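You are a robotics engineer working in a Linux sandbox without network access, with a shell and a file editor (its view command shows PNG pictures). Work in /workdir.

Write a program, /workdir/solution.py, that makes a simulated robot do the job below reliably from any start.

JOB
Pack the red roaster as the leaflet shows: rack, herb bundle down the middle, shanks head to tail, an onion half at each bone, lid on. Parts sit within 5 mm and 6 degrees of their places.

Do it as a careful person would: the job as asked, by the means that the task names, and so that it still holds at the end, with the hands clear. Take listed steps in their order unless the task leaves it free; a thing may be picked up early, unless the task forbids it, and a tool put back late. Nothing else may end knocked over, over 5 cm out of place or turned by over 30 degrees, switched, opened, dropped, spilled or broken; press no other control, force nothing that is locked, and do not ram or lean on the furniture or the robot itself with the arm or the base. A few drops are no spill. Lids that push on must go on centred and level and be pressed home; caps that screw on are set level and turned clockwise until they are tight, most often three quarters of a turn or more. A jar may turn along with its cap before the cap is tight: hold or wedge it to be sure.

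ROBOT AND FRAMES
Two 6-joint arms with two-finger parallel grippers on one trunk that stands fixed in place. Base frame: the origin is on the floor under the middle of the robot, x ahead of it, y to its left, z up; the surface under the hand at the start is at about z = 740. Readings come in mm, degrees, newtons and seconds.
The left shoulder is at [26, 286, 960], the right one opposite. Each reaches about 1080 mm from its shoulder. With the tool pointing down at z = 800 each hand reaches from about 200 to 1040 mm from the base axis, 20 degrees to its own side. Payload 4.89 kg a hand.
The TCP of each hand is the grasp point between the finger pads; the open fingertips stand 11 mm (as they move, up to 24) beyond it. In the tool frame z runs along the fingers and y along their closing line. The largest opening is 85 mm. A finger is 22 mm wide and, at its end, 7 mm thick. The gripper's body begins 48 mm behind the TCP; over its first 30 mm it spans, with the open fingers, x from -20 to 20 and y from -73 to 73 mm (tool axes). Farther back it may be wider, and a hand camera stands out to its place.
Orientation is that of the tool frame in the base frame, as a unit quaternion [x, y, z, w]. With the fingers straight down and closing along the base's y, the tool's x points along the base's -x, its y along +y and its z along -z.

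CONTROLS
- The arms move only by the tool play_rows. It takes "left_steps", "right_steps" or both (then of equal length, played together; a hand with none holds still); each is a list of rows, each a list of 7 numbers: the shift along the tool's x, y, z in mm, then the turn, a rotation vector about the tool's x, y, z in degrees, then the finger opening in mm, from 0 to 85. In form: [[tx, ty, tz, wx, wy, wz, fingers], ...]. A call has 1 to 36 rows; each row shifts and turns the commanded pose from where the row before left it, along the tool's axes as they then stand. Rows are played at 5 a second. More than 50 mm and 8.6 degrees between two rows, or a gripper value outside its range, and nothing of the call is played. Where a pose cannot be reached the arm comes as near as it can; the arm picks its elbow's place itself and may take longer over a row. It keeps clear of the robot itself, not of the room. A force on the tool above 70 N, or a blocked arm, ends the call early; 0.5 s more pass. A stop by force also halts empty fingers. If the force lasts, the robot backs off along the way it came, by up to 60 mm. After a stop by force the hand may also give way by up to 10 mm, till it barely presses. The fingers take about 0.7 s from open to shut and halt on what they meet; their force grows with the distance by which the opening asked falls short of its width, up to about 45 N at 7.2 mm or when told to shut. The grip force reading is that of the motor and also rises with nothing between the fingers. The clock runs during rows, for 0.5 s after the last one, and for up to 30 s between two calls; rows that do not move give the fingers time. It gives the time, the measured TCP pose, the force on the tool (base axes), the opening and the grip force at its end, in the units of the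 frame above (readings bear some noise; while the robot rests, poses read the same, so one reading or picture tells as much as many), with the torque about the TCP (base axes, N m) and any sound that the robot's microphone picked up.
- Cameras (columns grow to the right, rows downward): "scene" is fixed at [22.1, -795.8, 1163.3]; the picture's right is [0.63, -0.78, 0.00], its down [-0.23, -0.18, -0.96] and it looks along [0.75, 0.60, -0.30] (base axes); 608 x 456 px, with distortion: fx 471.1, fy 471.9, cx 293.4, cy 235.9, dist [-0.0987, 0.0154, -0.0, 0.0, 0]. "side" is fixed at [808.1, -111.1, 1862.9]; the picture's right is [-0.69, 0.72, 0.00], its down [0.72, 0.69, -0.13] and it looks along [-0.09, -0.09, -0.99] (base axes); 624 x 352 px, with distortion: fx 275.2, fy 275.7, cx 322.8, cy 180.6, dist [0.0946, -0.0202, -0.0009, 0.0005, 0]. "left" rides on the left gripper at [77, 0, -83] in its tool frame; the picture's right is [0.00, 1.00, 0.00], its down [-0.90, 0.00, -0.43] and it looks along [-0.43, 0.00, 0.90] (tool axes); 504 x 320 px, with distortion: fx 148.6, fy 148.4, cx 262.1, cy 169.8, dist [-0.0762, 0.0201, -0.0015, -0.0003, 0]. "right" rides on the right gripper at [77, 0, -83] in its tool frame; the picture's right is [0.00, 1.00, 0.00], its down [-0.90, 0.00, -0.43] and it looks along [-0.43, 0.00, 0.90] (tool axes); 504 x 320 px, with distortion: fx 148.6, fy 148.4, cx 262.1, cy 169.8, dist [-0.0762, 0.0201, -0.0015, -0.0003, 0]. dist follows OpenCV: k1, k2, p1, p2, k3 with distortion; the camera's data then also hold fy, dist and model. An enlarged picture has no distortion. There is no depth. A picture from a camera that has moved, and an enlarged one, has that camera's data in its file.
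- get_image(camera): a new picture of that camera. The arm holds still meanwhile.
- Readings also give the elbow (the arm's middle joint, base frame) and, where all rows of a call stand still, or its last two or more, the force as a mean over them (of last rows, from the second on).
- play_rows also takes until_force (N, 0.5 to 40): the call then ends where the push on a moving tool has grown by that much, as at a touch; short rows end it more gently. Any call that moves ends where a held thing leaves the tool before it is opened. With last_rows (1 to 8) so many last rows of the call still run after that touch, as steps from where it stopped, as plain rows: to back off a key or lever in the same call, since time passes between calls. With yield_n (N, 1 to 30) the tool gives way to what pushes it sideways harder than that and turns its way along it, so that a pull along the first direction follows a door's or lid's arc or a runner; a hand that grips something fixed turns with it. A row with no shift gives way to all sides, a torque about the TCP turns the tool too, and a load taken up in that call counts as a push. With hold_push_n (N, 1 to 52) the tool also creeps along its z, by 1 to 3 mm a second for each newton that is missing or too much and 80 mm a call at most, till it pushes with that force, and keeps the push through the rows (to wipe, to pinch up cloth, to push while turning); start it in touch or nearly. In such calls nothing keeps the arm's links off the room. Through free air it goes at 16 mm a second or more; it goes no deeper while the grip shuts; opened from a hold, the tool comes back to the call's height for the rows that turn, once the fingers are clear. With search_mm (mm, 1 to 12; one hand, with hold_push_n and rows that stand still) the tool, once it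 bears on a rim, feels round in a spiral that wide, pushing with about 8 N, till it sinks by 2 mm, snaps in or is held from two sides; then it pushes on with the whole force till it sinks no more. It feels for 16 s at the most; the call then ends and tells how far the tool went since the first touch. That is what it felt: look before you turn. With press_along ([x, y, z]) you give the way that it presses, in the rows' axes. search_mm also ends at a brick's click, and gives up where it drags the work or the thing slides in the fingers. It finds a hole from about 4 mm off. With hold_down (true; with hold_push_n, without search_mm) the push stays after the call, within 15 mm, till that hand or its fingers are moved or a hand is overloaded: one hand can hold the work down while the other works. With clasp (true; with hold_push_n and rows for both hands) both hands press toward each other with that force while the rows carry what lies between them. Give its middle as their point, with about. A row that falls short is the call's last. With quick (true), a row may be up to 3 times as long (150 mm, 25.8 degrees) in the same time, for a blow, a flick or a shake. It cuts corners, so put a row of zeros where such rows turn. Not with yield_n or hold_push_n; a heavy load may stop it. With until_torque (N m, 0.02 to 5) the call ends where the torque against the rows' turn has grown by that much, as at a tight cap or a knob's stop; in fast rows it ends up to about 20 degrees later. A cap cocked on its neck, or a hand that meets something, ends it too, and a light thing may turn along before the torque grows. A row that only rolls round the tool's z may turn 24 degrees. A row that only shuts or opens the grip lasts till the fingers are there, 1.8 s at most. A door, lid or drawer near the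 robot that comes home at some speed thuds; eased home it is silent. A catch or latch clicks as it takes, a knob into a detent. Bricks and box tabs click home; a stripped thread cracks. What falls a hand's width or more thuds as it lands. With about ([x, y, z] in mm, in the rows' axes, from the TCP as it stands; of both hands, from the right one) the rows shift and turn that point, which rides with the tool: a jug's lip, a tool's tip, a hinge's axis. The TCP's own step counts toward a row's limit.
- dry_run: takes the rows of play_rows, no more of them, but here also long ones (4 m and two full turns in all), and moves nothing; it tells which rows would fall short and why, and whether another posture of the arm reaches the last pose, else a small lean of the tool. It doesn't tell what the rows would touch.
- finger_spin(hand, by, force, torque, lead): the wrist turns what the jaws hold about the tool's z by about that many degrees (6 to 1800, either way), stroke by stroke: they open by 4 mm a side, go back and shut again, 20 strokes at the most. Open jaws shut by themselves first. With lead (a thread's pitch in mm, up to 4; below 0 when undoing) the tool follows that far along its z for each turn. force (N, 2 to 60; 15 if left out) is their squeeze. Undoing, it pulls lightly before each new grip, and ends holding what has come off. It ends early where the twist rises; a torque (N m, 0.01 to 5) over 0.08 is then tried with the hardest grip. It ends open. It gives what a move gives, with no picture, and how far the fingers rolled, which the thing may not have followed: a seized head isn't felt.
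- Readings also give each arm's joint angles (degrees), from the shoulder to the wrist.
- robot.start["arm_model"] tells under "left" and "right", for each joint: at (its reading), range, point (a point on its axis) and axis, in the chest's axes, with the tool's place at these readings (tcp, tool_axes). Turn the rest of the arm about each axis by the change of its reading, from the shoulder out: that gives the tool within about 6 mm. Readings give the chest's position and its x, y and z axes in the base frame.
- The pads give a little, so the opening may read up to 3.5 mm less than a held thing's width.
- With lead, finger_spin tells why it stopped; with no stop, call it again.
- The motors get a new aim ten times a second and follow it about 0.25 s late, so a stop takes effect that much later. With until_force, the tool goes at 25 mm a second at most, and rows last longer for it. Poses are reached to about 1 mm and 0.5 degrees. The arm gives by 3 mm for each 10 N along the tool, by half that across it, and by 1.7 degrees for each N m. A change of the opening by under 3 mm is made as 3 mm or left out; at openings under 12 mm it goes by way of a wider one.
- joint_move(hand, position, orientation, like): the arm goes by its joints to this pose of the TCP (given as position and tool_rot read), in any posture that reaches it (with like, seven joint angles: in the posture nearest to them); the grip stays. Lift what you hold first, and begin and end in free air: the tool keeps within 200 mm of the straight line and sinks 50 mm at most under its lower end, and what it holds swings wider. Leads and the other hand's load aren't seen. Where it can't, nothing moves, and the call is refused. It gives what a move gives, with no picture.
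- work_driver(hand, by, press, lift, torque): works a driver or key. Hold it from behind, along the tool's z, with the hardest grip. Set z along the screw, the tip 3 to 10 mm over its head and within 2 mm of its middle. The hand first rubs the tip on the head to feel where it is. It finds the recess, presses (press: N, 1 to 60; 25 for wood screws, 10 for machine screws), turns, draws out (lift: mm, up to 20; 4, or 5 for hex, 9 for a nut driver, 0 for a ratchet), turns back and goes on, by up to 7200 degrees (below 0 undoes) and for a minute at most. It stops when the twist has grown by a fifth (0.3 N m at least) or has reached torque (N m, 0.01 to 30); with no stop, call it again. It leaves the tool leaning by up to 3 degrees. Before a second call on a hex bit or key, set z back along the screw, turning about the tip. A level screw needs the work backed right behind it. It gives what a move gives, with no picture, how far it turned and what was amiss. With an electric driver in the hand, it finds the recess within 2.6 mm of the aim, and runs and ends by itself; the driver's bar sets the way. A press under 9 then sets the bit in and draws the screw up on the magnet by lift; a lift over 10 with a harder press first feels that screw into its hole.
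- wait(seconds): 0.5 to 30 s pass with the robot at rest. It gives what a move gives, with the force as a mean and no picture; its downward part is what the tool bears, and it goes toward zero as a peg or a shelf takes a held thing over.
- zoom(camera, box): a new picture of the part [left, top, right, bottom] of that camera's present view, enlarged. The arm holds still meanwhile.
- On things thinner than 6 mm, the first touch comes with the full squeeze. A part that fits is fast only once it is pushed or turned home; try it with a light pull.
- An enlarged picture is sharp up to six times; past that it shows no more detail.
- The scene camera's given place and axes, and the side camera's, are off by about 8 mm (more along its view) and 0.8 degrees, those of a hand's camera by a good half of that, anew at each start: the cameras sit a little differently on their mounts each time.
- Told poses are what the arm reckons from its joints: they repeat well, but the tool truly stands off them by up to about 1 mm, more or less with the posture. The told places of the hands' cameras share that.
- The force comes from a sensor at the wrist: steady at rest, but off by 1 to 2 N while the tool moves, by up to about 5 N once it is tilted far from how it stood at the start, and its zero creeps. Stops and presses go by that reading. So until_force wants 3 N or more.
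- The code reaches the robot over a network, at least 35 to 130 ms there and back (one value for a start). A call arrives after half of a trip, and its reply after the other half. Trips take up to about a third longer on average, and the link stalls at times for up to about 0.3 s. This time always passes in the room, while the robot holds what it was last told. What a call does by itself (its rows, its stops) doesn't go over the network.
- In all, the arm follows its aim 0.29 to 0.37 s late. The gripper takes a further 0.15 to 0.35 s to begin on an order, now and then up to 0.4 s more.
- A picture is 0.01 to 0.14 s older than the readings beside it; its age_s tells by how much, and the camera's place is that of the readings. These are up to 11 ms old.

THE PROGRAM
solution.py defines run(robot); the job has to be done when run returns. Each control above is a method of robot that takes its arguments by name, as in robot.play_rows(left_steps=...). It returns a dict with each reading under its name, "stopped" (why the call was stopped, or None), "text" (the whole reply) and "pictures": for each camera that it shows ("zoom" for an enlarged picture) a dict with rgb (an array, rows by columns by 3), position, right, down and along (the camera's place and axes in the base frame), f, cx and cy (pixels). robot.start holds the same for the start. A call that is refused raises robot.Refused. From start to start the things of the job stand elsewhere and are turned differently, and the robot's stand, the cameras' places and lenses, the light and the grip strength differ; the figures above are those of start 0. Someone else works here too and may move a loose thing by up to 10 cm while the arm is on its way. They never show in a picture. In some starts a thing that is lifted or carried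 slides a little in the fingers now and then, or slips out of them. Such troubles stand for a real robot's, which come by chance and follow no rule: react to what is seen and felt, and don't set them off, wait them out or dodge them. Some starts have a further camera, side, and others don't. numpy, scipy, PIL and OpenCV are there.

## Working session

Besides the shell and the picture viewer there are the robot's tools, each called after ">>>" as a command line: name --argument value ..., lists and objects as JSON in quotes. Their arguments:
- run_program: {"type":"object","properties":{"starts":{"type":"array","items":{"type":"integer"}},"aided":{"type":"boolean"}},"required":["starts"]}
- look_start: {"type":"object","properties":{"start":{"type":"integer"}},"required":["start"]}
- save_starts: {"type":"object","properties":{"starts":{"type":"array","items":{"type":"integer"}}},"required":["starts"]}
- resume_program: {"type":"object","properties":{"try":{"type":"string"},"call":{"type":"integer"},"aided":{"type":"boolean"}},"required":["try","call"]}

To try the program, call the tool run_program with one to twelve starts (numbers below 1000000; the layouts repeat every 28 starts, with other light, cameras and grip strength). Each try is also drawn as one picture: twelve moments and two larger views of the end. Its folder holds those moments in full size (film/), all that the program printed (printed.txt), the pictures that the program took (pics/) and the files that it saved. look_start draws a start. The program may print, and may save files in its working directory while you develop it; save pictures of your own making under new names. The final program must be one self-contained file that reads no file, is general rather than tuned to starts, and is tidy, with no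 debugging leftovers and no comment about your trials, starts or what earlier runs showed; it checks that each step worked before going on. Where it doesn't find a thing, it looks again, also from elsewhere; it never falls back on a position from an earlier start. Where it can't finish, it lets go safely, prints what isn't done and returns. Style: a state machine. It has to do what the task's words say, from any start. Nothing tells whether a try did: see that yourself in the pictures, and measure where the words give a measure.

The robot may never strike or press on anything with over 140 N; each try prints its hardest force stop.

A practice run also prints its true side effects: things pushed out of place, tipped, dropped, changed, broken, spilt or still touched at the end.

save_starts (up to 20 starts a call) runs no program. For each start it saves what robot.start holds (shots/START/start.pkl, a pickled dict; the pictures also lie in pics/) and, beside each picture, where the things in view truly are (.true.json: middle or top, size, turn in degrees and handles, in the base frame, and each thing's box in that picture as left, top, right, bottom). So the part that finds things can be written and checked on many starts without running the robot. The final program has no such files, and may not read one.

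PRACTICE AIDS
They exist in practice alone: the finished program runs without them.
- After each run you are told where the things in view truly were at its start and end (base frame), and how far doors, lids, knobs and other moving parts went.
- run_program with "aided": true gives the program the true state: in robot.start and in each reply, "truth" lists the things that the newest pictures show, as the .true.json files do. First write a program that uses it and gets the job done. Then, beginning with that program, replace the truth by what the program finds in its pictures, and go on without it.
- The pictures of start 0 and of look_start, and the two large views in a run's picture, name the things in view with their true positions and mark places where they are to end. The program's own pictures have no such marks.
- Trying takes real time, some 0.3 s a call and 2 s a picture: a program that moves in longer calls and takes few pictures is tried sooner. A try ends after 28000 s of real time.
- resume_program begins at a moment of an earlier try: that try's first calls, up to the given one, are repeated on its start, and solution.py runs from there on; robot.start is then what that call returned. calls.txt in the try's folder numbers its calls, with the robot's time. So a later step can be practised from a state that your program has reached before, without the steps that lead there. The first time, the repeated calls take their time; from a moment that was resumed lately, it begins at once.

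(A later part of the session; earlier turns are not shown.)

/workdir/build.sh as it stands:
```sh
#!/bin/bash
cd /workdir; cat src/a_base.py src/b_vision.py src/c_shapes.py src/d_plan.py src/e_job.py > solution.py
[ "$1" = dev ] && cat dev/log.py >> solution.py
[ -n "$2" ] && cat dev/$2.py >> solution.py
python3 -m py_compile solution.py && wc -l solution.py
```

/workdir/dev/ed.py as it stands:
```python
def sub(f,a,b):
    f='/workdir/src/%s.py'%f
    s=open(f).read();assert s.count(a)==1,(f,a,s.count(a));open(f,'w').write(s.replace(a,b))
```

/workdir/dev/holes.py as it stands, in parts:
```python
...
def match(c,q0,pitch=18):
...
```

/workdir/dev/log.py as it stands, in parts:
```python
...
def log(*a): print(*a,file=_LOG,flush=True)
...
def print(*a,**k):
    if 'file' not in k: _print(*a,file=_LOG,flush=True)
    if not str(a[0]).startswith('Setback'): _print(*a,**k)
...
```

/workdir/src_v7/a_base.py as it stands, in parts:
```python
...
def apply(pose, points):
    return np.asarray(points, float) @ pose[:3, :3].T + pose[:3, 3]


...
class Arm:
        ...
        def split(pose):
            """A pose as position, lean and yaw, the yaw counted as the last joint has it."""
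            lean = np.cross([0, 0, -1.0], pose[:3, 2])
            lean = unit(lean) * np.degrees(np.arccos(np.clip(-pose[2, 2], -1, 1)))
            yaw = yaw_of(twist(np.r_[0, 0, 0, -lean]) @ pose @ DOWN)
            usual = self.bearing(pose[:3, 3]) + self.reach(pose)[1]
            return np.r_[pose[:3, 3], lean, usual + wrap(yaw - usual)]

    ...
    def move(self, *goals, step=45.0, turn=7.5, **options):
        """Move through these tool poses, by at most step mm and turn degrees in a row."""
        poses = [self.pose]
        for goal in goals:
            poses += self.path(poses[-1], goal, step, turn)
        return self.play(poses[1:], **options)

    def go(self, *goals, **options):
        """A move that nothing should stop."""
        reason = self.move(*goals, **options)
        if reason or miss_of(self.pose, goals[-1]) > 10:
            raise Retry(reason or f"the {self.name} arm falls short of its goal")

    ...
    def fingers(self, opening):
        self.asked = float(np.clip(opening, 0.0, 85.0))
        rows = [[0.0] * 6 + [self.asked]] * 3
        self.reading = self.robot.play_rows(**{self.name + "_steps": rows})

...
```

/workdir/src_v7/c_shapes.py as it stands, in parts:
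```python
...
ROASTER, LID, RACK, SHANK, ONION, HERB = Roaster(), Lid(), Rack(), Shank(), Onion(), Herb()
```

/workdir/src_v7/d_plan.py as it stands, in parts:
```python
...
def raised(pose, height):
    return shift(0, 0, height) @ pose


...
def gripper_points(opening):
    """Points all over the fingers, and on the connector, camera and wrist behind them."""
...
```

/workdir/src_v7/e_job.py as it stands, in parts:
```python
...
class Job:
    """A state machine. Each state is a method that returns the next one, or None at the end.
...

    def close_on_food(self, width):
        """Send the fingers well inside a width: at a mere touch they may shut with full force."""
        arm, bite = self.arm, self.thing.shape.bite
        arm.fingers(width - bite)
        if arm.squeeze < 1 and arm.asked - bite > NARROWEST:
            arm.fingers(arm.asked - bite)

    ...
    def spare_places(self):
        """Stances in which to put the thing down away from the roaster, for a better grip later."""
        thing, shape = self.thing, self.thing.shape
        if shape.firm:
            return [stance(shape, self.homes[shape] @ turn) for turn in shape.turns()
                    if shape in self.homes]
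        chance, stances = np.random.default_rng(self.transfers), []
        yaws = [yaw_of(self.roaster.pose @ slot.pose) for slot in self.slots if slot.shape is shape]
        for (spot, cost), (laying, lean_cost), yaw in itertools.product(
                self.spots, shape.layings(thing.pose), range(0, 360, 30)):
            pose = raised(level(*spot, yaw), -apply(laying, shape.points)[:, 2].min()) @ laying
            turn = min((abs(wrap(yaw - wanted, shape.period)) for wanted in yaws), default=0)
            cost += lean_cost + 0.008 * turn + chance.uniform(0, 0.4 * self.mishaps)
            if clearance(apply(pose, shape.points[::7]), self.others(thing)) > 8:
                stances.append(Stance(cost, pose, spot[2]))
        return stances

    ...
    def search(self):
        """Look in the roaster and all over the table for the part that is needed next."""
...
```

```bash
cd /workdir; python3 dev/judge.py runs/047_* | cut -c1-200; python3 dev/sum.py runs/047_* | sed 's/scan(\])//g' | grep -E "^==|<|END" | cut -c1-230
```

```text
047_start320  bundle 1.0/0 shank 2.1/1 shank 0.6/1 onion 0.5/0 onion 1.7/0 rack 1.0/0 lid 0.0/0
047_start321  bundle 1.4/0 shank 2.5/2 shank 1.5/2 onion 1.9/0 onion 1.3/0 rack 1.4/0 lid 1.0/0
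047_start322  bundle 1.0/0 shank 2.8/1 shank 1.0/0 onion 1.0/0 onion 1.4/0 rack 1.0/1 lid 1.4/0
047_start323  bundle 0.0/0 shank 1.1/0 shank 0.4/0 onion 1.6/0 onion 2.4/0 rack 1.0/0 lid 1.4/1
047_start324  bundle 2.0/0 shank 0.9/0 shank 1.7/0 onion 2.3/0 onion 1.0/0 rack 1.0/0 lid 1.0/1
047_start325  bundle 1.0/0 shank 0.6/0 shank 1.7/2 onion 1.7/0 onion 0.8/0 rack 1.0/1 lid 1.0/1
047_start326  bundle 1.0/0 shank 1.8/1 shank 1.0/0 onion 1.7/0 onion 1.9/0 rack 1.0/0 lid 1.4/0
047_start327  bundle 0.0/0 shank 1.2/0 shank 0.6/1 onion 0.9/0 onion 0.6/0 rack 0.0/0 lid 0.0/0
047_start328  bundle 0.0/0 shank 2.2/0 shank 1.6/2 onion 1.0/0 onion 1.1/0 rack 0.0/0 lid 2.0/0
047_start329  bundle 1.4/0 shank 1.4/0 shank 0.6/1 onion 0.4/0 onion 1.0/0 rack 1.0/0 lid 0.0/1
047_start330  bundle 1.4/1 shank 1.1/1 shank 1.2/0 onion 0.7/0 onion 1.6/0 rack 1.0/0 lid 1.4/1
047_start331  bundle 0.0/0 shank 1.0/2 shank 1.0/1 onion 0.0/0 onion 1.0/0 rack 1.0/0 lid 1.4/0
('herb bundle', 0) mean [-0.1 -0.1 -0.1] sd [0.5 1.  0.3] max 2.0
('seared lamb shank', -28) mean [-0.2 -0.   0.3] sd [0.8 1.  1.1] max 2.1
('seared lamb shank', 28) mean [-0.5 -1.1  0.2] sd [0.9 0.8 1. ] max 2.8
('red onion half', 70) mean [-0.5 -0.7  0. ] sd [0.5 1.  0. ] max 2.4
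('red onion half', -70) mean [-0.2 -0.5  0. ] sd [0.6 1.1 0. ] max 2.3
('roasting rack', 0) mean [ 0.2 -0.3  0. ] sd [0.7 0.6 0.4] max 1.4
('red roaster lid', 0) mean [ 0.1 -0.7  0.1] sd [0.6 0.7 0.6] max 2.0
== runs/047_start320
c203 p66 lid m[ -0.5,0.4,0.0 y-0.1 t0] x-0.0 room 12.0/12.0 R g0.98 f38.4 h0.1 =7 <The roaster is packed.>
END t=465 real 782 setbacks 0 transfers 9 pics 71
== runs/047_start321
c37 p17 rack m[ -0.3,0.5,-0.0 y0.2 t0] x-79.0 room 12.0/3.2 R g0.95 <the fingers have not closed on the rack as they should> =0
c53 p22 rack m[LOST  68.7,14.5,-0.0 y8.2 t0] <The rack is not where it was.> scan('rack ERR(0.0,-1.3,-1.4 y-0.4 t0)']) =0
c264 p81 lid m[ -0.6,-0.6,0.0 y0.4 t0] x-0.0 room 12.0/12.0 R g0.99 f20.8 h-0.2 =7 <The roaster is packed.>
END t=592 real 921 setbacks 1 transfers 12 pics 86
== runs/047_start322
c59 p23 herb m[ -1.7,1.0,-0.0 y-0.0 t0] x-0.0 room 12.0/12.0 L g0.42 <the herb bundle has moved> =1
c84 p32 herb m[ -2.0,0.4,-0.0 y0.1 t0] x-0.0 room 12.0/12.0 L g0.95 f7.9 <SLIP after 1.0s moved [ 0.   0.  47.6] carry> <the held thing left the tool> scan('herb bundle ERR(0.1,-0.1,-4.3 y0.7 t0)']) =1
c108 p39 herb m[ -1.7,1.5,-0.0 y0.5 t0] x-0.0 room 12.0/12.0 L g0.97 f6.2 <SLIP after 1.0s moved [-0.4 -0.2 38.9] carry> <the held thing left the tool> scan('herb bundle ERR(-0.9,0.2,-3.6 y0.6 t0)']) =1
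c132 p46 herb m[ -2.3,1.2,-0.0 y0.5 t0] x-0.0 room 12.0/12.0 L g0.93 f6.6 <SLIP after 3.4s moved [-44.  -22.3 138.2] carry> <SOUND ['heard: thud']> <the held thing left the tool> scan('herb bundle ERR(-0.3,1.3,-3.5 y-0.1 t120)']) 
c154 p53 herb m[ -1.8,1.0,-0.0 y0.4 t120] x12.0 room 12.0/12.0 L g0.98 f5.8 <SLIP after 1.2s moved [ 0.5 -0.3 46.6] carry> <the held thing left the tool> scan('herb bundle ERR(0.3,0.7,-3.6 y-0.0 t120)']) =1
c359 p107 lid m[ -0.5,-1.0,-0.0 y0.1 t0] x-0.0 room 12.0/12.0 R g0.99 f23.9 h0.1 =7 <The roaster is packed.>
END t=789 real 1140 setbacks 5 transfers 17 pics 112
== runs/047_start323
c208 p60 onion m[ -0.3,-0.2,0.0 y0.0 t0] x-2.1 room 12.0/0.7 R g0.80 f26.3 <SLIP after 4.2s moved [  88.2 -107.5  138.3] carry> <SOUND ['heard: thud']> <the held thing left the tool>   =4     scan('onion half ERR(-0.5,1.5,0.8 y0.0
c262 p83 onion m[~ 1.7,3.6,-1.2 y0.0 t0] <no grip on the onion half> =4
c306 p96 onion m[ 0.4,1.5,0.0 y0.0 t0] x-0.0 room 12.0/12.0 L g0.83 f26.8 <SLIP after 1.7s moved [-1.4  0.  75.3] carry> <the held thing left the tool> scan('onion half ERR(-0.2,0.2,0.0 y0.0 t0)']) =5
c372 p114 lid m[ -0.4,-0.7,0.0 y-0.3 t0] x-0.0 room 12.0/12.0 R g1.00 f34.0 h-0.2 =7 <The roaster is packed.>
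END t=843 real 1228 setbacks 3 transfers 17 pics 119
== runs/047_start324
c86 p31 herb m[ -0.3,-0.6,0.0 y0.1 t0] x-0.0 room 12.0/12.0 R g0.93 f10.6 c0.86 h0.0 =2 scan('shank ERR(144.4,-171.3,60.0 y95.1 t81)']) !shankLOST[144.2,-171.2,60.0 y95.1 t81] <the shank is not where it was in the roaster> scan('s
c277 p86 lid m[ -0.7,-0.4,0.0 y-0.6 t0] x-0.0 room 12.0/12.0 R g0.94 f34.9 h-0.3 =7 <The roaster is packed.>
END t=626 real 1032 setbacks 1 transfers 12 pics 91
== runs/047_start325
c230 p67 onion m[ -0.7,2.1,0.0 y0.0 t0] x-0.5 room 12.0/1.4 R g0.80 f32.5 <SLIP after 1.5s moved [-0.5 -0.3 88.1] carry> <the held thing left the tool> scan('onion half ERR(-0.2,1.6,-0.6 y0.0 t0)']) =5
c275 p81 lid m[ -0.0,1.8,0.0 y0.3 t0] x-0.0 room 12.0/12.0 R g1.00 f41.6 <SLIP after 1.7s moved [-0.9  0.5 96.4] carry> <the held thing left the tool> scan('lid ERR(-0.3,2.0,-1.0 y-0.5 t0)']) =6
c294 p88 lid m[ -0.5,2.2,0.0 y-0.6 t0] x-0.0 room 12.0/12.0 R g0.98 f42.0 h-0.1 =7 <The roaster is packed.>
END t=668 real 999 setbacks 2 transfers 13 pics 93
== runs/047_start326
c197 p62 lid m[ -0.6,-1.6,0.0 y-0.6 t0] x-0.0 room 12.0/12.0 R g0.98 f22.6 h0.2 =7 <The roaster is packed.>
END t=444 real 757 setbacks 0 transfers 8 pics 67
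== runs/047_start327
c187 p56 onion m[ 0.3,1.7,-0.0 y0.0 t0] x0.0 room 12.0/12.0 L g0.82 <the fingers have not closed on the onion half as they should> =4
c206 p61 onion m[LOST  -47.7,-16.3,-0.0 y0.0 t0] <The onion half is not where it was.> scan('onion half ERR(-0.7,0.5,-0.5 y0.0 t0)']) =4
c306 p89 lid m[ 0.0,-0.1,-0.0 y-0.1 t0] x-0.0 room 12.0/12.0 R g0.99 f28.5 h0.1 =7 <The roaster is packed.>
END t=739 real 1071 setbacks 1 transfers 14 pics 94
== runs/047_start328
c257 p74 lid m[ -0.4,0.3,0.0 y-0.3 t0] x-0.0 room 12.0/12.0 R g1.00 f31.4 h-0.1 =7 <The roaster is packed.>
END t=573 real 902 setbacks 0 transfers 11 pics 79
== runs/047_start329
c59 p23 herb m[ 1.2,-0.2,0.0 y-0.9 t60] x-0.0 room 12.0/12.0 L g0.95 <the fingers did not get to the herb bundle> =1
c271 p79 lid m[ 0.6,-0.2,0.0 y-0.7 t0] x-0.0 room 12.0/12.0 R g0.91 f36.9 h-0.1 =7 <The roaster is packed.>
END t=616 real 942 setbacks 1 transfers 12 pics 84
== runs/047_start330
c194 p62 lid m[ -0.8,0.2,0.0 y-0.2 t0] x-0.0 room 12.0/12.0 R g1.00 f39.6 h0.1 =7 <The roaster is packed.>
END t=449 real 761 setbacks 0 transfers 8 pics 67
== runs/047_start331
c236 p70 lid m[ -0.6,0.3,0.0 y-0.2 t0] x-0.0 room 12.0/12.0 R g0.99 f20.3 h0.1 =7 <The roaster is packed.>
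END t=555 real 923 setbacks 0 transfers 10 pics 75
```

```bash
cd /workdir && grep -v -E "stock|scan|INSPECT|roaster|CHOOSE|RECOVER|TAKE_ST|in: rack|refit rack" runs/047_start322/log.txt | sed -n '1,6p;22,110p' | cut -c1-190
```

```text
FIND_RACK t=0 call 0 pic 0  left
CALIBRATE t=5 call 3 pic 1  right
   calib 5 miss 0.15 (791.7,22.2,749.1 y9.4 p-0.0 r0.0)  ERR(-0.3,-0.8,-0.1 y-0.6 t0)
   calib 5 miss 0.35 (791.2,23.4,748.0 y9.7 p-0.0 r0.0)  ERR(-0.8,0.4,-1.2 y-0.3 t0)
   mount right [-5.69, 2.93, 0.95, -0.78, -0.26, 0.43]
   mount left [-4.25, 0.51, -3.18, -0.3, 0.1, 0.22]
   let go at (823.5,-187.8,753.3 y-0.5 p-0.2 r0.1)  ERR(-0.5,-0.8,0.1 y0.5 t0)
MEASURE t=105 call 59 pic 23 herb bundle right
   refit herb bundle True level (1031.3,224.0,749.0 y86.0 p-0.0 r-0.0)  ERR(-1.7,1.0,-0.0 y-0.0 t0) share 0.92 free (1032.4,223.8,747.3 y86.0 p-0.2 r-0.0) flat 0.91
MAKE_PLAN t=116 call 64 pic 25 herb bundle left
   plan hold (-0.0,8.7,22.7 y0.0 p-0.0 r-21.0) w19.5 goal (754.6,23.4,748.8 y0.0 p-0.0 r0.0) margins 4 4 room 12.0/12.0
GRASP t=116 call 64 pic 25 herb bundle left
    #66 l 21 rows ask 27.5 -> [1001.5, 225.3, 828.4] F [0.2, 1.0, 1.2] w 27.3 f 0.1 
   fit1 herb bundle pic 25 share 0.42 delta [-9.4  3.6  0.  -0.   0.  -0.2]  ERR(2.0,42.8,0.0 y-0.2 t0) guess  ERR(6.3,52.0,-0.0 y-0.0 t0)
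Setback: the herb bundle has moved
    #68 l 3 rows ask 33.3 -> [1001.5, 225.3, 828.4] F [0.8, 1.7, 1.1] w 33.1 f 0.1 
MEASURE t=139 call 75 pic 28 herb bundle right
   refit herb bundle True level (1025.0,196.6,749.0 y86.0 p-0.0 r-0.0)  ERR(0.0,24.6,-0.0 y-0.0 t0) share 0.63 free (1025.7,198.5,748.2 y78.9 p10.7 r-1.0) flat 0.60
MEASURE t=150 call 80 pic 30 herb bundle left
   refit herb bundle True level (1023.2,172.6,749.0 y86.0 p-0.0 r-0.0)  ERR(-1.8,0.6,-0.0 y-0.0 t0) share 0.93 free (1024.2,172.7,747.4 y86.3 p-0.6 r-0.0) flat 0.93
MEASURE t=153 call 84 pic 32 herb bundle left
   refit herb bundle True level (1023.0,172.4,749.0 y86.1 p0.0 r0.0)  ERR(-2.0,0.4,-0.0 y0.1 t0) share 0.89 free (1024.0,172.5,747.5 y86.2 p-0.2 r-0.0) flat 0.89
MAKE_PLAN t=157 call 88 pic 34 herb bundle left
   plan hold (-0.0,-8.7,22.7 y-0.0 p-0.0 r21.0) w19.5 goal (754.6,23.4,748.8 y-30.0 p-0.0 r0.0) margins 4 4 room 12.0/12.0
GRASP t=157 call 88 pic 34 herb bundle left
    #90 l 21 rows ask 27.5 -> [993.1, 173.3, 828.6] F [-0.6, 0.9, 1.0] w 27.3 f 0.1 
   fit1 herb bundle pic 34 share 0.95 delta [-0.6  0.5 -0.1 -0.   0.1 -0.1]  ERR(-1.5,0.9,-0.1 y0.0 t0) guess  ERR(-2.0,0.4,-0.0 y0.1 t0)
    #92 l 25 rows ask 27.5 -> [1014.5, 171.5, 772.2] F [0.2, 0.5, 0.8] w 27.3 f 0.1 
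    #93 l 3 rows ask 15.0 -> [1014.5, 171.5, 773.2] F [-0.7, 0.5, 3.0] w 16.8 f 2.4 
    #94 l 3 rows ask 13.4 -> [1014.3, 171.5, 773.3] F [-0.6, 0.5, 2.8] w 16.5 f 5.2 
    #95 l 3 rows ask 12.6 -> [1014.2, 171.5, 773.6] F [-1.1, 1.0, 3.3] w 15.7 f 7.9 
CARRY t=178 call 95 pic 35 herb bundle left
    #96 l 8 rows ask 12.6 -> [1014.2, 171.5, 821.2] F [-0.2, 0.4, 0.8] w 11.6 f 0.0 stopped in row 3 (left hand): the held thing left the tool; the commanded pose is now the 
    SLIP after 1.0s moved [ 0.   0.  47.6] carry
Setback: stopped in row 3 (left hand): the held thing left the tool; the commanded pose is now the measured one
    #97 l 3 rows ask 20.0 -> [1014.4, 171.6, 820.9] F [-0.2, 0.3, 0.4] w 19.7 f 0.0 
MEASURE t=198 call 108 pic 39 herb bundle right
   refit herb bundle True level (1026.3,172.5,749.0 y86.5 p-0.0 r0.0)  ERR(-1.7,1.5,-0.0 y0.5 t0) share 0.95 free (1027.4,172.3,747.3 y86.7 p-0.0 r0.0) flat 0.91
MAKE_PLAN t=210 call 113 pic 41 herb bundle left
   plan hold (-0.0,8.7,22.7 y0.0 p-0.0 r-21.0) w19.5 goal (754.6,23.4,748.8 y0.0 p-0.0 r0.0) margins 4 4 room 12.0/12.0
GRASP t=210 call 113 pic 41 herb bundle left
    #115 l 21 rows ask 27.5 -> [996.9, 174.2, 827.2] F [-1.1, 0.2, 0.9] w 27.5 f 0.1 
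   fit1 herb bundle pic 41 share 0.97 delta [-0.7 -0.7 -0.1  0.   0.1 -0.3]  ERR(-1.1,0.8,-0.1 y0.3 t0) guess  ERR(-1.7,1.5,-0.0 y0.5 t0)
    #117 l 24 rows ask 27.5 -> [1018.5, 172.6, 771.8] F [-0.6, 0.2, 1.3] w 27.5 f 0.1 
    #118 l 3 rows ask 15.0 -> [1018.6, 172.7, 773.7] F [-0.1, 0.8, 3.4] w 15.9 f 3.0 
    #119 l 3 rows ask 13.6 -> [1018.6, 172.7, 773.5] F [-0.4, 0.9, 4.1] w 15.9 f 6.2 
CARRY t=229 call 119 pic 42 herb bundle left
    #120 l 8 rows ask 13.6 -> [1018.2, 172.5, 812.4] F [0.0, 0.5, 1.4] w 12.8 f 0.1 stopped in row 3 (left hand): the held thing left the tool; the commanded pose is now the 
    SLIP after 1.0s moved [-0.4 -0.2 38.9] carry
Setback: stopped in row 3 (left hand): the held thing left the tool; the commanded pose is now the measured one
    #121 l 3 rows ask 20.0 -> [1018.3, 172.5, 812.0] F [0.5, 0.1, 1.1] w 20.0 f 0.0 
MEASURE t=250 call 132 pic 46 herb bundle right
   refit herb bundle True level (1028.7,172.2,749.0 y86.5 p0.0 r0.0)  ERR(-2.3,1.2,-0.0 y0.5 t0) share 0.93 free (1029.9,171.9,747.0 y86.8 p-0.1 r0.0) flat 0.90
MAKE_PLAN t=260 call 137 pic 48 herb bundle left
   plan hold (-0.0,-8.7,22.7 y-0.0 p-0.0 r21.0) w19.5 goal (754.6,23.4,748.8 y-30.0 p-0.0 r0.0) margins 4 4 room 12.0/12.0
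GRASP t=260 call 137 pic 48 herb bundle left
    #139 l 21 rows ask 27.5 -> [999.4, 173.5, 827.8] F [-0.3, 0.0, 1.3] w 28.1 f 0.0 
   fit1 herb bundle pic 48 share 0.93 delta [-0.5  0.5 -0.1  0.   0.1  0.1]  ERR(-1.8,1.7,-0.1 y0.7 t0) guess  ERR(-2.3,1.2,-0.0 y0.5 t0)
    #141 l 24 rows ask 27.5 -> [1020.4, 172.6, 771.5] F [-0.3, 0.0, 0.9] w 27.5 f 0.1 
    #142 l 3 rows ask 15.0 -> [1020.4, 172.6, 771.7] F [-0.2, 0.1, 1.3] w 17.7 f 5.2 
    #143 l 3 rows ask 14.2 -> [1020.4, 172.6, 771.7] F [-0.3, 0.2, 1.0] w 17.1 f 6.6 
CARRY t=277 call 143 pic 49 herb bundle left
    #145 l 12 rows ask 14.2 -> [976.4, 150.3, 909.9] F [-0.6, 0.7, 1.5] w 13.9 f 0.0 stopped in row 2 (left hand): the held thing left the tool; the commanded pose is now the 
    SLIP after 3.4s moved [-44.  -22.3 138.2] carry
    SOUND ['heard: thud']
Setback: stopped in row 2 (left hand): the held thing left the tool; the commanded pose is now the measured one
MEASURE t=295 call 154 pic 53 herb bundle right
   refit herb bundle True level (1033.2,173.0,749.0 y86.4 p0.0 r-0.0)  ERR(-1.8,1.0,-0.0 y0.4 t120) share 0.92 free (1034.2,173.0,747.7 y86.6 p-0.3 r-0.0) flat 0.91
MAKE_PLAN t=306 call 159 pic 55 herb bundle left
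   plan hold (12.0,8.7,22.7 y0.0 p-0.0 r-21.0) w19.5 goal (754.6,23.4,748.8 y0.0 p-0.0 r0.0) margins 4 4 room 12.0/12.0
GRASP t=306 call 159 pic 55 herb bundle left
    #161 l 21 rows ask 27.5 -> [1003.9, 186.3, 828.5] F [-0.1, 1.0, 1.2] w 28.1 f 0.1 
   fit1 herb bundle pic 55 share 0.98 delta [-0.1 -0.7 -0.1  0.   0.1  0.1]  ERR(-1.1,0.8,-0.1 y0.5 t120) guess  ERR(-1.8,1.0,-0.0 y0.4 t120)
    #163 l 25 rows ask 27.5 -> [1025.0, 185.3, 772.9] F [-0.2, 0.3, 1.6] w 28.1 f 0.1 
    #164 l 3 rows ask 15.0 -> [1025.0, 185.3, 773.1] F [0.2, 0.0, 2.2] w 16.8 f 3.1 
    #165 l 3 rows ask 13.6 -> [1025.1, 185.5, 773.6] F [-0.3, 0.4, 4.3] w 15.9 f 5.4 
    #166 l 3 rows ask 12.9 -> [1025.0, 185.5, 773.9] F [-0.5, 0.2, 4.1] w 15.7 f 5.4 
    #167 l 3 rows ask 12.2 -> [1025.0, 185.2, 774.2] F [-0.2, 0.3, 4.2] w 15.1 f 5.8 
CARRY t=326 call 167 pic 56 herb bundle left
    #168 l 8 rows ask 12.2 -> [1025.5, 184.9, 820.8] F [-0.5, -0.2, 0.0] w 11.9 f 0.1 stopped in row 3 (left hand): the held thing left the tool; the commanded pose is now the 
    SLIP after 1.2s moved [ 0.5 -0.3 46.6] carry
Setback: stopped in row 3 (left hand): the held thing left the tool; the commanded pose is now the measured one
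    #169 l 3 rows ask 20.0 -> [1025.4, 184.9, 820.7] F [-0.4, 0.1, 0.2] w 20.0 f 0.1 
MEASURE t=347 call 180 pic 60 herb bundle right
   refit herb bundle True level (1035.8,172.6,749.0 y86.4 p0.0 r0.0)  ERR(-1.2,0.6,-0.0 y0.4 t120) share 0.85 free (1037.1,173.1,747.2 y86.7 p-0.2 r-0.0) flat 0.85
MAKE_PLAN t=357 call 185 pic 62 herb bundle left
   plan hold (-33.7,0.0,20.2 y0.0 p-30.0 r0.0) w19.5 goal (754.6,23.4,748.8 y-30.0 p-0.0 r0.0) margins 8 8 room 12.0/12.0
GRASP t=357 call 185 pic 62 herb bundle left
    #187 l 20 rows ask 58.0 -> [1029.5, 203.2, 828.5] F [-0.4, 0.7, 2.0] w 58.0 f 0.0 
   fit1 herb bundle pic 62 share 0.94 delta [-0.9 -0.1 -0.1  0.   0.1  0.3]  ERR(-1.2,1.5,-0.1 y0.8 t120) guess  ERR(-1.2,0.6,-0.0 y0.4 t120)
    #189 l 24 rows ask 58.0 -> [1030.0, 202.7, 771.3] F [-0.4, 0.5, 1.9] w 58.0 f 0.1 
    #190 l 3 rows ask 15.0 -> [1029.7, 203.1, 771.4] F [0.0, 0.3, 2.0] w 18.3 f 8.4 
CARRY t=375 call 190 pic 63 herb bundle left
   fit1 herb bundle pic 63 share 0.58 delta [ 0.8  0.5  0.6 -0.   2.6  0.6]  ERR(-3.7,12.2,1.9 y11.8 t125) guess  ERR(-4.5,12.2,1.3 y11.2 t125)
SET_DOWN t=380 call 193 pic 64 herb bundle left
```

```bash
cd /workdir && grep -v -E "stock|CHOOSE|RECOVER|TAKE_ST|in: |refit rack" runs/047_start324/log.txt | sed -n '1,12p;58,85p' | cut -c1-250
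```

```text
FIND_RACK t=0 call 0 pic 0  left
CALIBRATE t=6 call 3 pic 1  right
   calib 5 miss 0.23 (835.0,-124.7,749.5 y-0.0 p-0.0 r0.0)  ERR(0.0,0.3,0.3 y-0.0 t0)
   calib 5 miss 0.21 (834.6,-123.9,751.0 y-0.2 p-0.0 r0.0)  ERR(-0.4,1.1,1.8 y-0.2 t0)
   mount right [5.93, -1.26, 8.86, -0.18, 0.43, 0.27]
   mount left [4.09, -0.96, 3.12, 0.2, 0.03, 0.47]
   scan [855.  66.] 240 right 25s ['shank ERR(0.4,1.1,-1.1 y0.4 t0)', 'onion half ERR(-0.1,-0.0,-0.7 y0.0 t0)', 'onion half ERR(-0.1,0.1,-0.7 y0.0 t0)', 'herb bundle ERR(0.0,-0.1,-1.2 y0.2 t0)']
   scan [855.  66.] 240 right 13s []
   scan [855.  66.] 130 right 12s []
   scan [ 835. -424.] 240 right 16s ['roaster ERR(-0.0,-1.3,-0.0 y0.2 t0)', 'lid ERR(-0.7,-0.6,-0.8 y-0.7 t0)']
INSPECT t=76 call 41 pic 19  right
   roaster (838.9,-310.1,740.0 y-0.7 p0.0 r0.0)  ERR(-0.1,-1.1,0.0 y0.3 t0) filled []
   fit1 herb bundle pic 34 share 0.86 delta [ 1.6 -0.6 -3.   0.  -3.7  0.4]  ERR(1.4,-0.7,-2.9 y0.8 t0) guess  ERR(-0.2,-0.0,0.1 y0.4 t0)
   fit1 roaster pic 35 share 1.00 delta [-0.2  0.1  0.  -0.  -0.   0. ]  ERR(-0.1,-0.9,0.0 y0.2 t0) guess  ERR(0.2,-1.0,0.0 y0.2 t0)
   fit1 roaster pic 35 share 1.00 delta [-0.8  1.5  0.  -0.  -0.  -0.8]  ERR(-0.1,-0.9,0.0 y0.2 t0) guess  ERR(0.8,-2.4,0.0 y1.0 t0)
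   fit1 roaster pic 35 share 0.00 delta [-2.1  3.3  0.   0.   0.  -4.1]  ERR(-18.5,101.8,0.0 y20.9 t0) guess  ERR(-15.2,99.6,0.0 y25.0 t0)
SET_DOWN t=210 call 100 pic 36 herb bundle right
    #102 r 22 rows ask 15.0 -> [840.0, -309.5, 786.4] F [-0.6, -0.1, 0.6] w 18.8 f 10.3 
    #103 r 23 rows ask 15.0 -> [839.4, -310.5, 780.5] F [-0.6, -0.4, 1.4] w 18.8 f 10.1 stopped in row 12 (right hand): the force on the tool changed by as much as was asked; the
   rests 0.0 over; off [ 0.7 -0.5 -0.  -0.1 -0.2 -0.2]  ERR(-0.5,0.5,0.2 y0.4 t0)
    #104 r 3 rows ask 35.8 -> [839.4, -310.5, 780.5] F [-0.6, -0.4, 1.0] w 35.9 f 0.0 
   let go at (838.5,-310.5,762.2 y-0.6 p-0.2 r0.1)  ERR(-0.5,0.5,0.2 y0.4 t0)
INSPECT t=226 call 106 pic 36 herb bundle right
   refit herb bundle True level (839.4,-310.7,762.2 y-0.9 p0.0 r-0.0)  ERR(0.4,0.3,0.2 y0.1 t0) share 0.98 free (839.4,-310.7,760.6 y-0.9 p0.5 r-0.0) flat 0.98
   roaster (839.3,-309.9,740.0 y-0.7 p0.0 r0.0)  ERR(0.3,-0.9,-0.0 y0.3 t0) filled ['rack', 'herb bundle']
SEARCH t=229 call 110 pic 38 herb bundle right
   scan [ 839. -310.] 110 right 6s ['shank ERR(144.4,-171.3,60.0 y95.1 t81)']
INSPECT t=232 call 114 pic 40 herb bundle right
   refit herb bundle True level (839.3,-310.6,762.2 y-0.9 p0.0 r-0.0)  ERR(0.3,0.4,0.2 y0.1 t0) share 0.99 free (839.2,-310.7,760.7 y-0.9 p0.7 r0.0) flat 0.99
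   refit shank False NOTLEVEL (791.2,-243.2,821.0 y21.1 p-1.3 r71.5)  ERR(144.2,-171.2,60.0 y95.1 t81) share 0.99 free (839.2,-310.7,760.7 y-0.9 p0.7 r0.0) flat 0.99
Setback: the shank is not where it was in the roaster
   scan [ 791. -243.] 240 right 7s ['shank ERR(0.2,-2.3,5.5 y0.3 t81)']
INSPECT t=239 call 122 pic 44 herb bundle right
   refit herb bundle True level (839.1,-310.7,762.2 y-0.9 p0.0 r0.0)  ERR(0.1,0.3,0.2 y0.1 t0) share 0.98 free (839.1,-310.7,761.9 y-0.9 p1.0 r0.0) flat 0.98
   roaster (839.1,-309.7,740.0 y-0.8 p0.0 r0.0)  ERR(0.1,-0.7,-0.0 y0.2 t0) filled ['rack', 'herb bundle']
MEASURE t=243 call 126 pic 46 shank right
   refit shank True NOTLEVEL (646.0,-72.1,761.6 y-73.4 p14.7 r75.5)  ERR(-1.0,-0.1,0.6 y0.6 t81) share 0.95 free (646.0,-72.1,761.6 y-73.4 p14.7 r75.5)
MAKE_PLAN t=247 call 130 pic 48 shank right
   plan hold (-27.4,12.9,6.5 y-170.7 p7.6 r51.2) w53.4 goal (769.0,-123.9,769.1 y-150.0 p-0.0 r25.8) margins 8 8 room 12.0/12.0
GRASP t=247 call 130 pic 48 shank right
```

```bash
cd /workdir && cat > /tmp/e1.py <<'E'
exec(open('/workdir/dev/ed.py').read())
sub('e_job','''    def close_on_food(self, width):
''','''    def sink_fingers(self, width):
        """Feel for the ground, so that the fingertips close just over it on a part this wide."""
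        arm = self.arm
        if arm.move(raised(arm.pose, -7), step=0.7, until_force=3.0):
            now, then = (apply(arm.pose, gripper_points(round(opening)))[:, 2].min()
                         for opening in (arm.opening, width))
            arm.go(raised(arm.pose, max(0.3, 0.6 + now - then)))

    def close_on_food(self, width):
''')
sub('e_job','''        if shape.firm:
            arm.fingers(0)
''','''        if shape is HERB:
            self.sink_fingers(hold.width)
        if shape.firm:
            arm.fingers(0)
''')
E
python3 /tmp/e1.py; cat > dev/herbonly.py <<'E'

_ch=Job.choose
def _ch2(s):
    if 'herb bundle' in s.filled: return s.finish
    return _ch(s)
_ch2.__name__='choose';Job.choose=_ch2
E
./build.sh dev herbonly
```

```text
2120 solution.py
```

>>> run_program --starts '[322,350,306,308,300,305]' --aided true

```text
start 322: the program ran to its end; ended at 208 s after 107 calls; force stops 0; side effects: none; picture: runs/048_start322/film.png
truly, at the start (base frame, mm): red roaster middle [825.0, -187.0, 784.0], turned -90.0 degrees; roasting rack middle [792.0, 23.0, 771.0], turned -80.0 degrees; seared lamb shank middle [732.0, 251.0, 778.0], turned -2.0 degrees; red onion half middle [903.0, 255.0, 766.0], turned 151.0 degrees; seared lamb shank middle [730.0, 173.0, 778.0], turned -2.0 degrees; red onion half middle [872.0, 171.0, 766.0], turned 171.0 degrees; herb bundle middle [1033.0, 223.0, 749.0], turned 176.0 degrees; red roaster lid middle [772.0, -397.0, 770.0], turned -88.0 degrees
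truly, at the end (base frame, mm): red roaster middle [825.0, -187.0, 784.0], turned -90.0 degrees; roasting rack middle [825.0, -188.0, 775.0], turned -90.0 degrees; seared lamb shank middle [732.0, 251.0, 778.0], turned -2.0 degrees; red onion half middle [903.0, 255.0, 766.0], turned 151.0 degrees; seared lamb shank middle [730.0, 173.0, 778.0], turned -2.0 degrees; red onion half middle [872.0, 171.0, 766.0], turned 171.0 degrees; herb bundle middle [825.0, -188.0, 762.0], turned 90.0 degrees; red roaster lid middle [772.0, -397.0, 770.0], turned -88.0 degrees
Not in place: left shank, right shank, far onion half, near onion half, lid

start 350: the program ran to its end; ended at 267 s after 137 calls; force stops 0; side effects: none; picture: runs/048_start350/film.png
truly, at the start (base frame, mm): red roaster middle [825.0, -187.0, 784.0], turned -90.0 degrees; roasting rack middle [792.0, 23.0, 771.0], turned -80.0 degrees; seared lamb shank middle [732.0, 251.0, 778.0], turned -2.0 degrees; red onion half middle [903.0, 255.0, 766.0], turned 151.0 degrees; seared lamb shank middle [730.0, 173.0, 778.0], turned -2.0 degrees; red onion half middle [872.0, 171.0, 766.0], turned 171.0 degrees; herb bundle middle [1033.0, 223.0, 749.0], turned 176.0 degrees; red roaster lid middle [772.0, -397.0, 770.0], turned -88.0 degrees; white prep board middle [823.0, 210.0, 746.0], turned -92.0 degrees
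truly, at the end (base frame, mm): red roaster middle [825.0, -187.0, 784.0], turned -90.0 degrees; roasting rack middle [825.0, -187.0, 775.0], turned -90.0 degrees; seared lamb shank middle [732.0, 251.0, 778.0], turned -2.0 degrees; red onion half middle [903.0, 255.0, 766.0], turned 151.0 degrees; seared lamb shank middle [730.0, 173.0, 778.0], turned -2.0 degrees; red onion half middle [872.0, 171.0, 766.0], turned 171.0 degrees; herb bundle middle [825.0, -187.0, 762.0], turned 89.0 degrees; red roaster lid middle [772.0, -397.0, 770.0], turned -88.0 degrees
The herb bundle is not where it was.
Not in place: left shank, right shank, far onion half, near onion half, lid

start 306: the program ran to its end; ended at 288 s after 152 calls; force stops 0; side effects: none; picture: runs/048_start306/film.png
truly, at the start (base frame, mm): red roaster middle [829.0, -225.0, 784.0], turned -89.0 degrees; roasting rack middle [863.0, -27.0, 771.0], turned -92.0 degrees; seared lamb shank middle [771.0, 218.0, 778.0], turned 32.0 degrees; red onion half middle [928.0, 197.0, 766.0], turned 160.0 degrees; seared lamb shank middle [784.0, 117.0, 778.0], turned 1.0 degrees; red onion half middle [925.0, 110.0, 766.0], turned -40.0 degrees; herb bundle middle [1020.0, 181.0, 761.0], turned -45.0 degrees; red roaster lid middle [846.0, -443.0, 770.0], turned -93.0 degrees
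truly, at the end (base frame, mm): red roaster middle [829.0, -225.0, 784.0], turned -89.0 degrees; roasting rack middle [829.0, -224.0, 775.0], turned -90.0 degrees; seared lamb shank middle [771.0, 218.0, 778.0], turned 32.0 degrees; red onion half middle [928.0, 197.0, 766.0], turned 160.0 degrees; seared lamb shank middle [784.0, 117.0, 778.0], turned 1.0 degrees; red onion half middle [925.0, 110.0, 766.0], turned -40.0 degrees; herb bundle middle [829.0, -224.0, 762.0], turned -90.0 degrees; red roaster lid middle [846.0, -443.0, 770.0], turned -93.0 degrees
The rack is not where it was.
Not in place: left shank, right shank, far onion half, near onion half, lid

start 308: the program ran to its end; ended at 215 s after 106 calls; force stops 0; side effects: none; picture: runs/048_start308/film.png
truly, at the start (base frame, mm): red roaster middle [753.0, -324.0, 784.0], turned -88.0 degrees; roasting rack middle [750.0, -125.0, 771.0], turned -95.0 degrees; seared lamb shank middle [724.0, 101.0, 778.0], turned -1.0 degrees; red onion half middle [834.0, 146.0, 763.0], turned 82.0 degrees; seared lamb shank middle [723.0, 23.0, 778.0], turned -1.0 degrees; red onion half middle [839.0, 13.0, 766.0], turned 86.0 degrees; herb bundle middle [970.0, 123.0, 761.0], turned 180.0 degrees; red roaster lid middle [753.0, -538.0, 770.0], turned -89.0 degrees; white prep board middle [815.0, 61.0, 746.0], turned -91.0 degrees
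truly, at the end (base frame, mm): red roaster middle [753.0, -324.0, 784.0], turned -88.0 degrees; roasting rack middle [753.0, -323.0, 775.0], turned 92.0 degrees; seared lamb shank middle [725.0, 102.0, 778.0], turned -1.0 degrees; red onion half middle [835.0, 146.0, 763.0], turned 82.0 degrees; seared lamb shank middle [724.0, 24.0, 778.0], turned -1.0 degrees; red onion half middle [839.0, 13.0, 766.0], turned 86.0 degrees; herb bundle middle [753.0, -324.0, 762.0], turned -88.0 degrees; red roaster lid middle [753.0, -538.0, 770.0], turned -89.0 degrees
Not in place: left shank, right shank, far onion half, near onion half, lid

start 300: the program ran to its end; ended at 358 s after 180 calls; force stops 0; side effects: none; picture: runs/048_start300/film.png
truly, at the start (base frame, mm): red roaster middle [897.0, -180.0, 784.0], turned -85.0 degrees; roasting rack middle [885.0, 25.0, 771.0], turned -90.0 degrees; seared lamb shank middle [811.0, 278.0, 778.0], turned 94.0 degrees; red onion half middle [924.0, 247.0, 766.0], turned 87.0 degrees; seared lamb shank middle [819.0, 153.0, 778.0], turned 2.0 degrees; red onion half middle [941.0, 157.0, 766.0], turned -88.0 degrees; herb bundle middle [1075.0, 249.0, 761.0], turned 142.0 degrees; red roaster lid middle [870.0, -409.0, 770.0], turned -87.0 degrees
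truly, at the end (base frame, mm): red roaster middle [897.0, -180.0, 784.0], turned -85.0 degrees; roasting rack middle [897.0, -181.0, 775.0], turned -85.0 degrees; seared lamb shank middle [811.0, 278.0, 778.0], turned 94.0 degrees; red onion half middle [924.0, 247.0, 766.0], turned 87.0 degrees; seared lamb shank middle [819.0, 153.0, 778.0], turned 2.0 degrees; red onion half middle [941.0, 157.0, 766.0], turned -88.0 degrees; herb bundle middle [897.0, -180.0, 762.0], turned -85.0 degrees; red roaster lid middle [870.0, -409.0, 770.0], turned -87.0 degrees
The herb bundle is not where it was.
Not in place: left shank, right shank, far onion half, near onion half, lid

start 305: the program ran to its end; ended at 251 s after 137 calls; force stops 0; side effects: none; picture: runs/048_start305/film.png
truly, at the start (base frame, mm): red roaster middle [857.0, -127.0, 784.0], turned -91.0 degrees; roasting rack middle [831.0, 60.0, 771.0], turned -90.0 degrees; seared lamb shank middle [727.0, 309.0, 778.0], turned -12.0 degrees; red onion half middle [846.0, 288.0, 766.0], turned 102.0 degrees; seared lamb shank middle [745.0, 205.0, 778.0], turned 3.0 degrees; red onion half middle [922.0, 246.0, 766.0], turned -173.0 degrees; herb bundle middle [1022.0, 234.0, 757.0], turned -119.0 degrees; red roaster lid middle [835.0, -337.0, 770.0], turned -90.0 degrees; white prep board middle [834.0, 250.0, 746.0], turned -87.0 degrees
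truly, at the end (base frame, mm): red roaster middle [857.0, -127.0, 784.0], turned -91.0 degrees; roasting rack middle [858.0, -128.0, 775.0], turned -91.0 degrees; seared lamb shank middle [727.0, 309.0, 778.0], turned -12.0 degrees; red onion half middle [846.0, 288.0, 766.0], turned 102.0 degrees; seared lamb shank middle [745.0, 205.0, 778.0], turned 3.0 degrees; red onion half middle [921.0, 246.0, 766.0], turned -173.0 degrees; herb bundle middle [857.0, -128.0, 762.0], turned -91.0 degrees; red roaster lid middle [835.0, -337.0, 770.0], turned -90.0 degrees
The herb bundle is not where it was.
Not in place: left shank, right shank, far onion half, near onion half, lid
```

```bash
cd /workdir && cat > dev/t58.py <<'E'
import sys,re
for d in sys.argv[1:]:
    print('==',d);st='';o=''
    for l in open(d+'/log.txt'):
        m=re.match(r'([A-Z_]+) t=.* pic \d+ (.*)',l)
        if m: st=m[1];who=m[2]
        if 'herb' not in who: continue
        if 'plan hold' in l: 
            if o: print(o)
            o=who[12]+' '+l.split('hold ')[1].split(' w')[0]
        m=re.search(r'rows ask ([\d.]+) -> \[.*, ([\d.]+)\] F \[.*, (.*)\] w ([\d.]+) f ([\d.]+) (.*)',l)
        if m and st=='GRASP':
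            if float(m[1])<20: o+=' close[%s z%s F%s w%s f%s]'%m.groups()[:5]
            elif float(m[2])<800: o+=' z%s%s'%(m[2],'*' if m[6] else '')
        if 'rests' in l: o+=' h'+l.split()[1]
        if 'let go' in l: o+=' '+l.split('ERR')[1].strip()
        if 'SLIP' in l or 'Setback' in l: o+=' <'+l.strip()[:45]+'>'
    print(o)
E
python3 dev/t58.py runs/048_* | cut -c1-250
```

```text
== runs/048_start300
l (-33.7,0.0,20.2 y0.0 p-30.0 r0.0) z781.6 z774.5 close[15.0 z778.0 F5.7 w19.6 f13.5] h0.5 (-12.0,-2.7,0.2 y-3.9 t0)
r (-0.0,0.0,19.3 y0.0 p-0.0 r0.0) z768.6 z762.2 close[15.0 z763.3 F5.1 w15.6 f1.0] close[13.0 z763.4 F4.9 w12.8 f0.2] <Setback: the fingers have not closed on the h>
l (-3.4,0.0,19.0 y0.0 p-10.0 r0.0) z769.1 z764.4* close[15.0 z766.3 F-0.2 w18.8 f12.2] <SLIP after 2.4s moved [  0.8  -0.2 142.4] car> <Setback: stopped in row 8 (left hand): the he>
l (-0.0,0.0,19.3 y0.0 p-0.0 r0.0) z767.9 z763.0* close[15.0 z763.8 F0.6 w18.8 f11.9] h0.6 (-1.5,-0.6,0.4 y-0.2 t120)
r (-0.0,0.0,19.3 y0.0 p-0.0 r0.0) z767.8 z762.1* close[15.0 z764.1 F0.1 w19.2 f10.8] h-0.3 (-0.7,-0.1,-0.1 y0.3 t120)
== runs/048_start305
l (-12.2,0.0,21.1 y0.0 p-30.0 r0.0) z781.6 z777.3* close[15.0 z779.5 F3.0 w19.4 f10.1] h0.5 (-1.8,1.5,0.3 y0.3 t0)
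r (-0.0,0.0,19.3 y0.0 p-0.0 r0.0) z767.5 z763.1* close[15.0 z764.3 F0.0 w14.4 f0.0] <Setback: the fingers have not closed on the h>
r (-0.0,2.4,19.2 y0.0 p-0.0 r-7.0) z768.4* z765.8* close[15.0 z766.3 F-0.5 w19.4 f8.9] h-0.5 (0.3,-0.1,-0.4 y-0.1 t0)
== runs/048_start306
l (-16.2,5.8,23.3 y2.4 p-9.7 r-14.2) z783.9 z780.8* close[15.0 z780.9 F1.0 w17.9 f16.1] h0.2 (-1.6,-0.3,-0.0 y1.0 t0)
r (-0.0,0.0,19.3 y0.0 p-0.0 r0.0) z768.3 z762.9* close[15.0 z764.7 F0.2 w18.2 f12.9] h-0.4 (0.2,-0.2,-0.2 y0.5 t0)
== runs/048_start308
l (-15.8,-2.6,21.4 y-1.2 p-9.9 r7.1) z782.4 z776.9 close[15.0 z776.9 F3.9 w18.0 f13.4] h2.1 (-0.9,1.8,2.0 y-0.1 t1)
r (-0.0,0.0,19.3 y0.0 p-0.0 r0.0) z769.6 z763.0* close[15.0 z764.9 F0.3 w18.0 f15.6] h-0.1 (0.4,-0.2,0.1 y-0.5 t1)
== runs/048_start322
l (-0.0,8.7,22.7 y0.0 p-0.0 r-21.0) z772.0 z768.1* close[15.0 z768.3 F0.8 w18.0 f5.8] h0.1 (0.5,0.5,-0.1 y-1.0 t0)
r (-0.0,0.0,19.3 y0.0 p-0.0 r0.0) z769.5 z762.9* close[15.0 z765.2 F0.8 w19.7 f9.2] h-0.4 (-1.0,-0.3,-0.2 y-0.3 t0)
== runs/048_start350
l (-0.0,8.7,22.7 y0.0 p-0.0 r-21.0) z770.4 z769.4* close[15.0 z769.6 F-0.1 w17.7 f8.0] h-0.2 (-0.0,0.4,-0.3 y-0.4 t0)
r (-0.0,0.0,19.3 y0.0 p-0.0 r0.0) z768.1 z763.3* close[15.0 z765.2 F0.1 w15.1 f0.0] <Setback: the fingers have not closed on the h>
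r (-0.0,0.0,19.3 y0.0 p-0.0 r0.0) z767.7 z763.3* close[15.0 z765.3 F-0.6 w18.7 f14.4] h-0.2 (-0.9,0.2,0.0 y0.1 t0)
```

```bash
cd /workdir && cat > /tmp/e1.py <<'E'
exec(open('/workdir/dev/ed.py').read())
sub('e_job','arm.move(raised(arm.pose, -7), step=0.7, until_force=3.0)','arm.move(raised(arm.pose, -12), step=0.7, until_force=3.0)')
E
python3 /tmp/e1.py; for s in 300 305 350; do grep -A12 "have not closed" runs/048_start$s/log.txt | grep -c . ; grep "refit herb" runs/048_start$s/log.txt | cut -c1-130; done; ./build.sh dev
```

```text
13
   refit herb bundle True level (1073.1,248.8,761.0 y51.7 p-0.0 r0.0)  ERR(-1.9,-0.2,-0.0 y-0.3 t0) share 0.93 free (1073.1,248.8,
   refit herb bundle True level (837.2,26.2,749.0 y3.8 p0.0 r-0.0)  ERR(-0.8,-0.8,-0.0 y-0.2 t0) share 0.83 free (837.2,26.1,748.8
   refit herb bundle False level (837.2,26.2,749.0 y3.8 p0.0 r-0.0)  ERR(-90.8,-27.8,-0.0 y-0.2 t0) share 0.98 free (896.5,-181.4,
   refit herb bundle True level (926.4,53.8,749.0 y4.1 p0.0 r-0.0)  ERR(-1.6,-0.2,0.0 y0.1 t0) share 0.78 free (926.3,53.8,749.1 y
   refit herb bundle True level (887.9,58.5,749.0 y6.5 p0.0 r-0.0)  ERR(-1.1,-0.5,-0.0 y-0.5 t120) share 0.91 free (887.9,58.5,748
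   refit herb bundle True level (828.4,24.3,749.0 y-0.1 p0.0 r0.0)  ERR(0.4,-0.7,-0.0 y-0.1 t120) share 0.93 free (828.5,24.2,748.
   refit herb bundle True level (896.0,-180.4,762.2 y5.2 p0.0 r0.0)  ERR(-1.0,-0.4,0.2 y0.2 t120) share 0.96 free (896.3,-180.4,76
13
   refit herb bundle True NOTLEVEL (1020.7,234.7,756.9 y149.8 p-12.4 r0.0)  ERR(-1.3,0.7,-0.1 y-1.2 t15) share 0.91 free (1020.7,2
   refit herb bundle True level (788.8,58.9,749.0 y-0.3 p-0.0 r-0.0)  ERR(-0.2,-0.1,-0.0 y-0.3 t0) share 0.89 free (788.9,58.9,748
   refit herb bundle False level (788.8,58.9,749.0 y-0.3 p-0.0 r-0.0)  ERR(0.8,51.9,-0.0 y-0.3 t0) share 0.98 free (858.8,-128.8,7
   refit herb bundle True level (788.4,7.6,749.0 y0.0 p-0.0 r-0.0)  ERR(0.4,0.6,-0.0 y0.0 t0) share 0.92 free (788.3,7.6,748.9 y0.
   refit herb bundle True level (857.7,-128.5,762.2 y-1.5 p0.0 r0.0)  ERR(0.7,-0.5,0.2 y-0.5 t0) share 0.96 free (857.9,-128.3,761
13
   refit herb bundle True level (1033.8,223.8,749.0 y85.6 p-0.0 r0.0)  ERR(0.8,0.8,0.0 y-0.4 t0) share 0.92 free (1033.6,223.7,749
   refit herb bundle True level (754.3,24.0,749.0 y-0.7 p0.0 r-0.0)  ERR(-0.7,1.0,-0.0 y-0.7 t0) share 0.83 free (754.3,24.0,748.8
   refit herb bundle False level (754.3,24.0,749.0 y-0.7 p0.0 r-0.0)  ERR(-89.7,21.0,-0.0 y-0.7 t0) share 0.99 free (824.1,-186.8,
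   refit herb bundle True level (843.0,4.5,749.0 y-0.4 p-0.0 r-0.0)  ERR(-1.0,1.5,0.0 y-0.4 t0) share 0.80 free (843.0,4.5,749.1 y
   refit herb bundle True level (825.0,-186.2,762.2 y-1.1 p0.0 r-0.0)  ERR(-0.0,0.8,0.2 y-0.1 t0) share 0.98 free (825.0,-186.1,76
2114 solution.py
```

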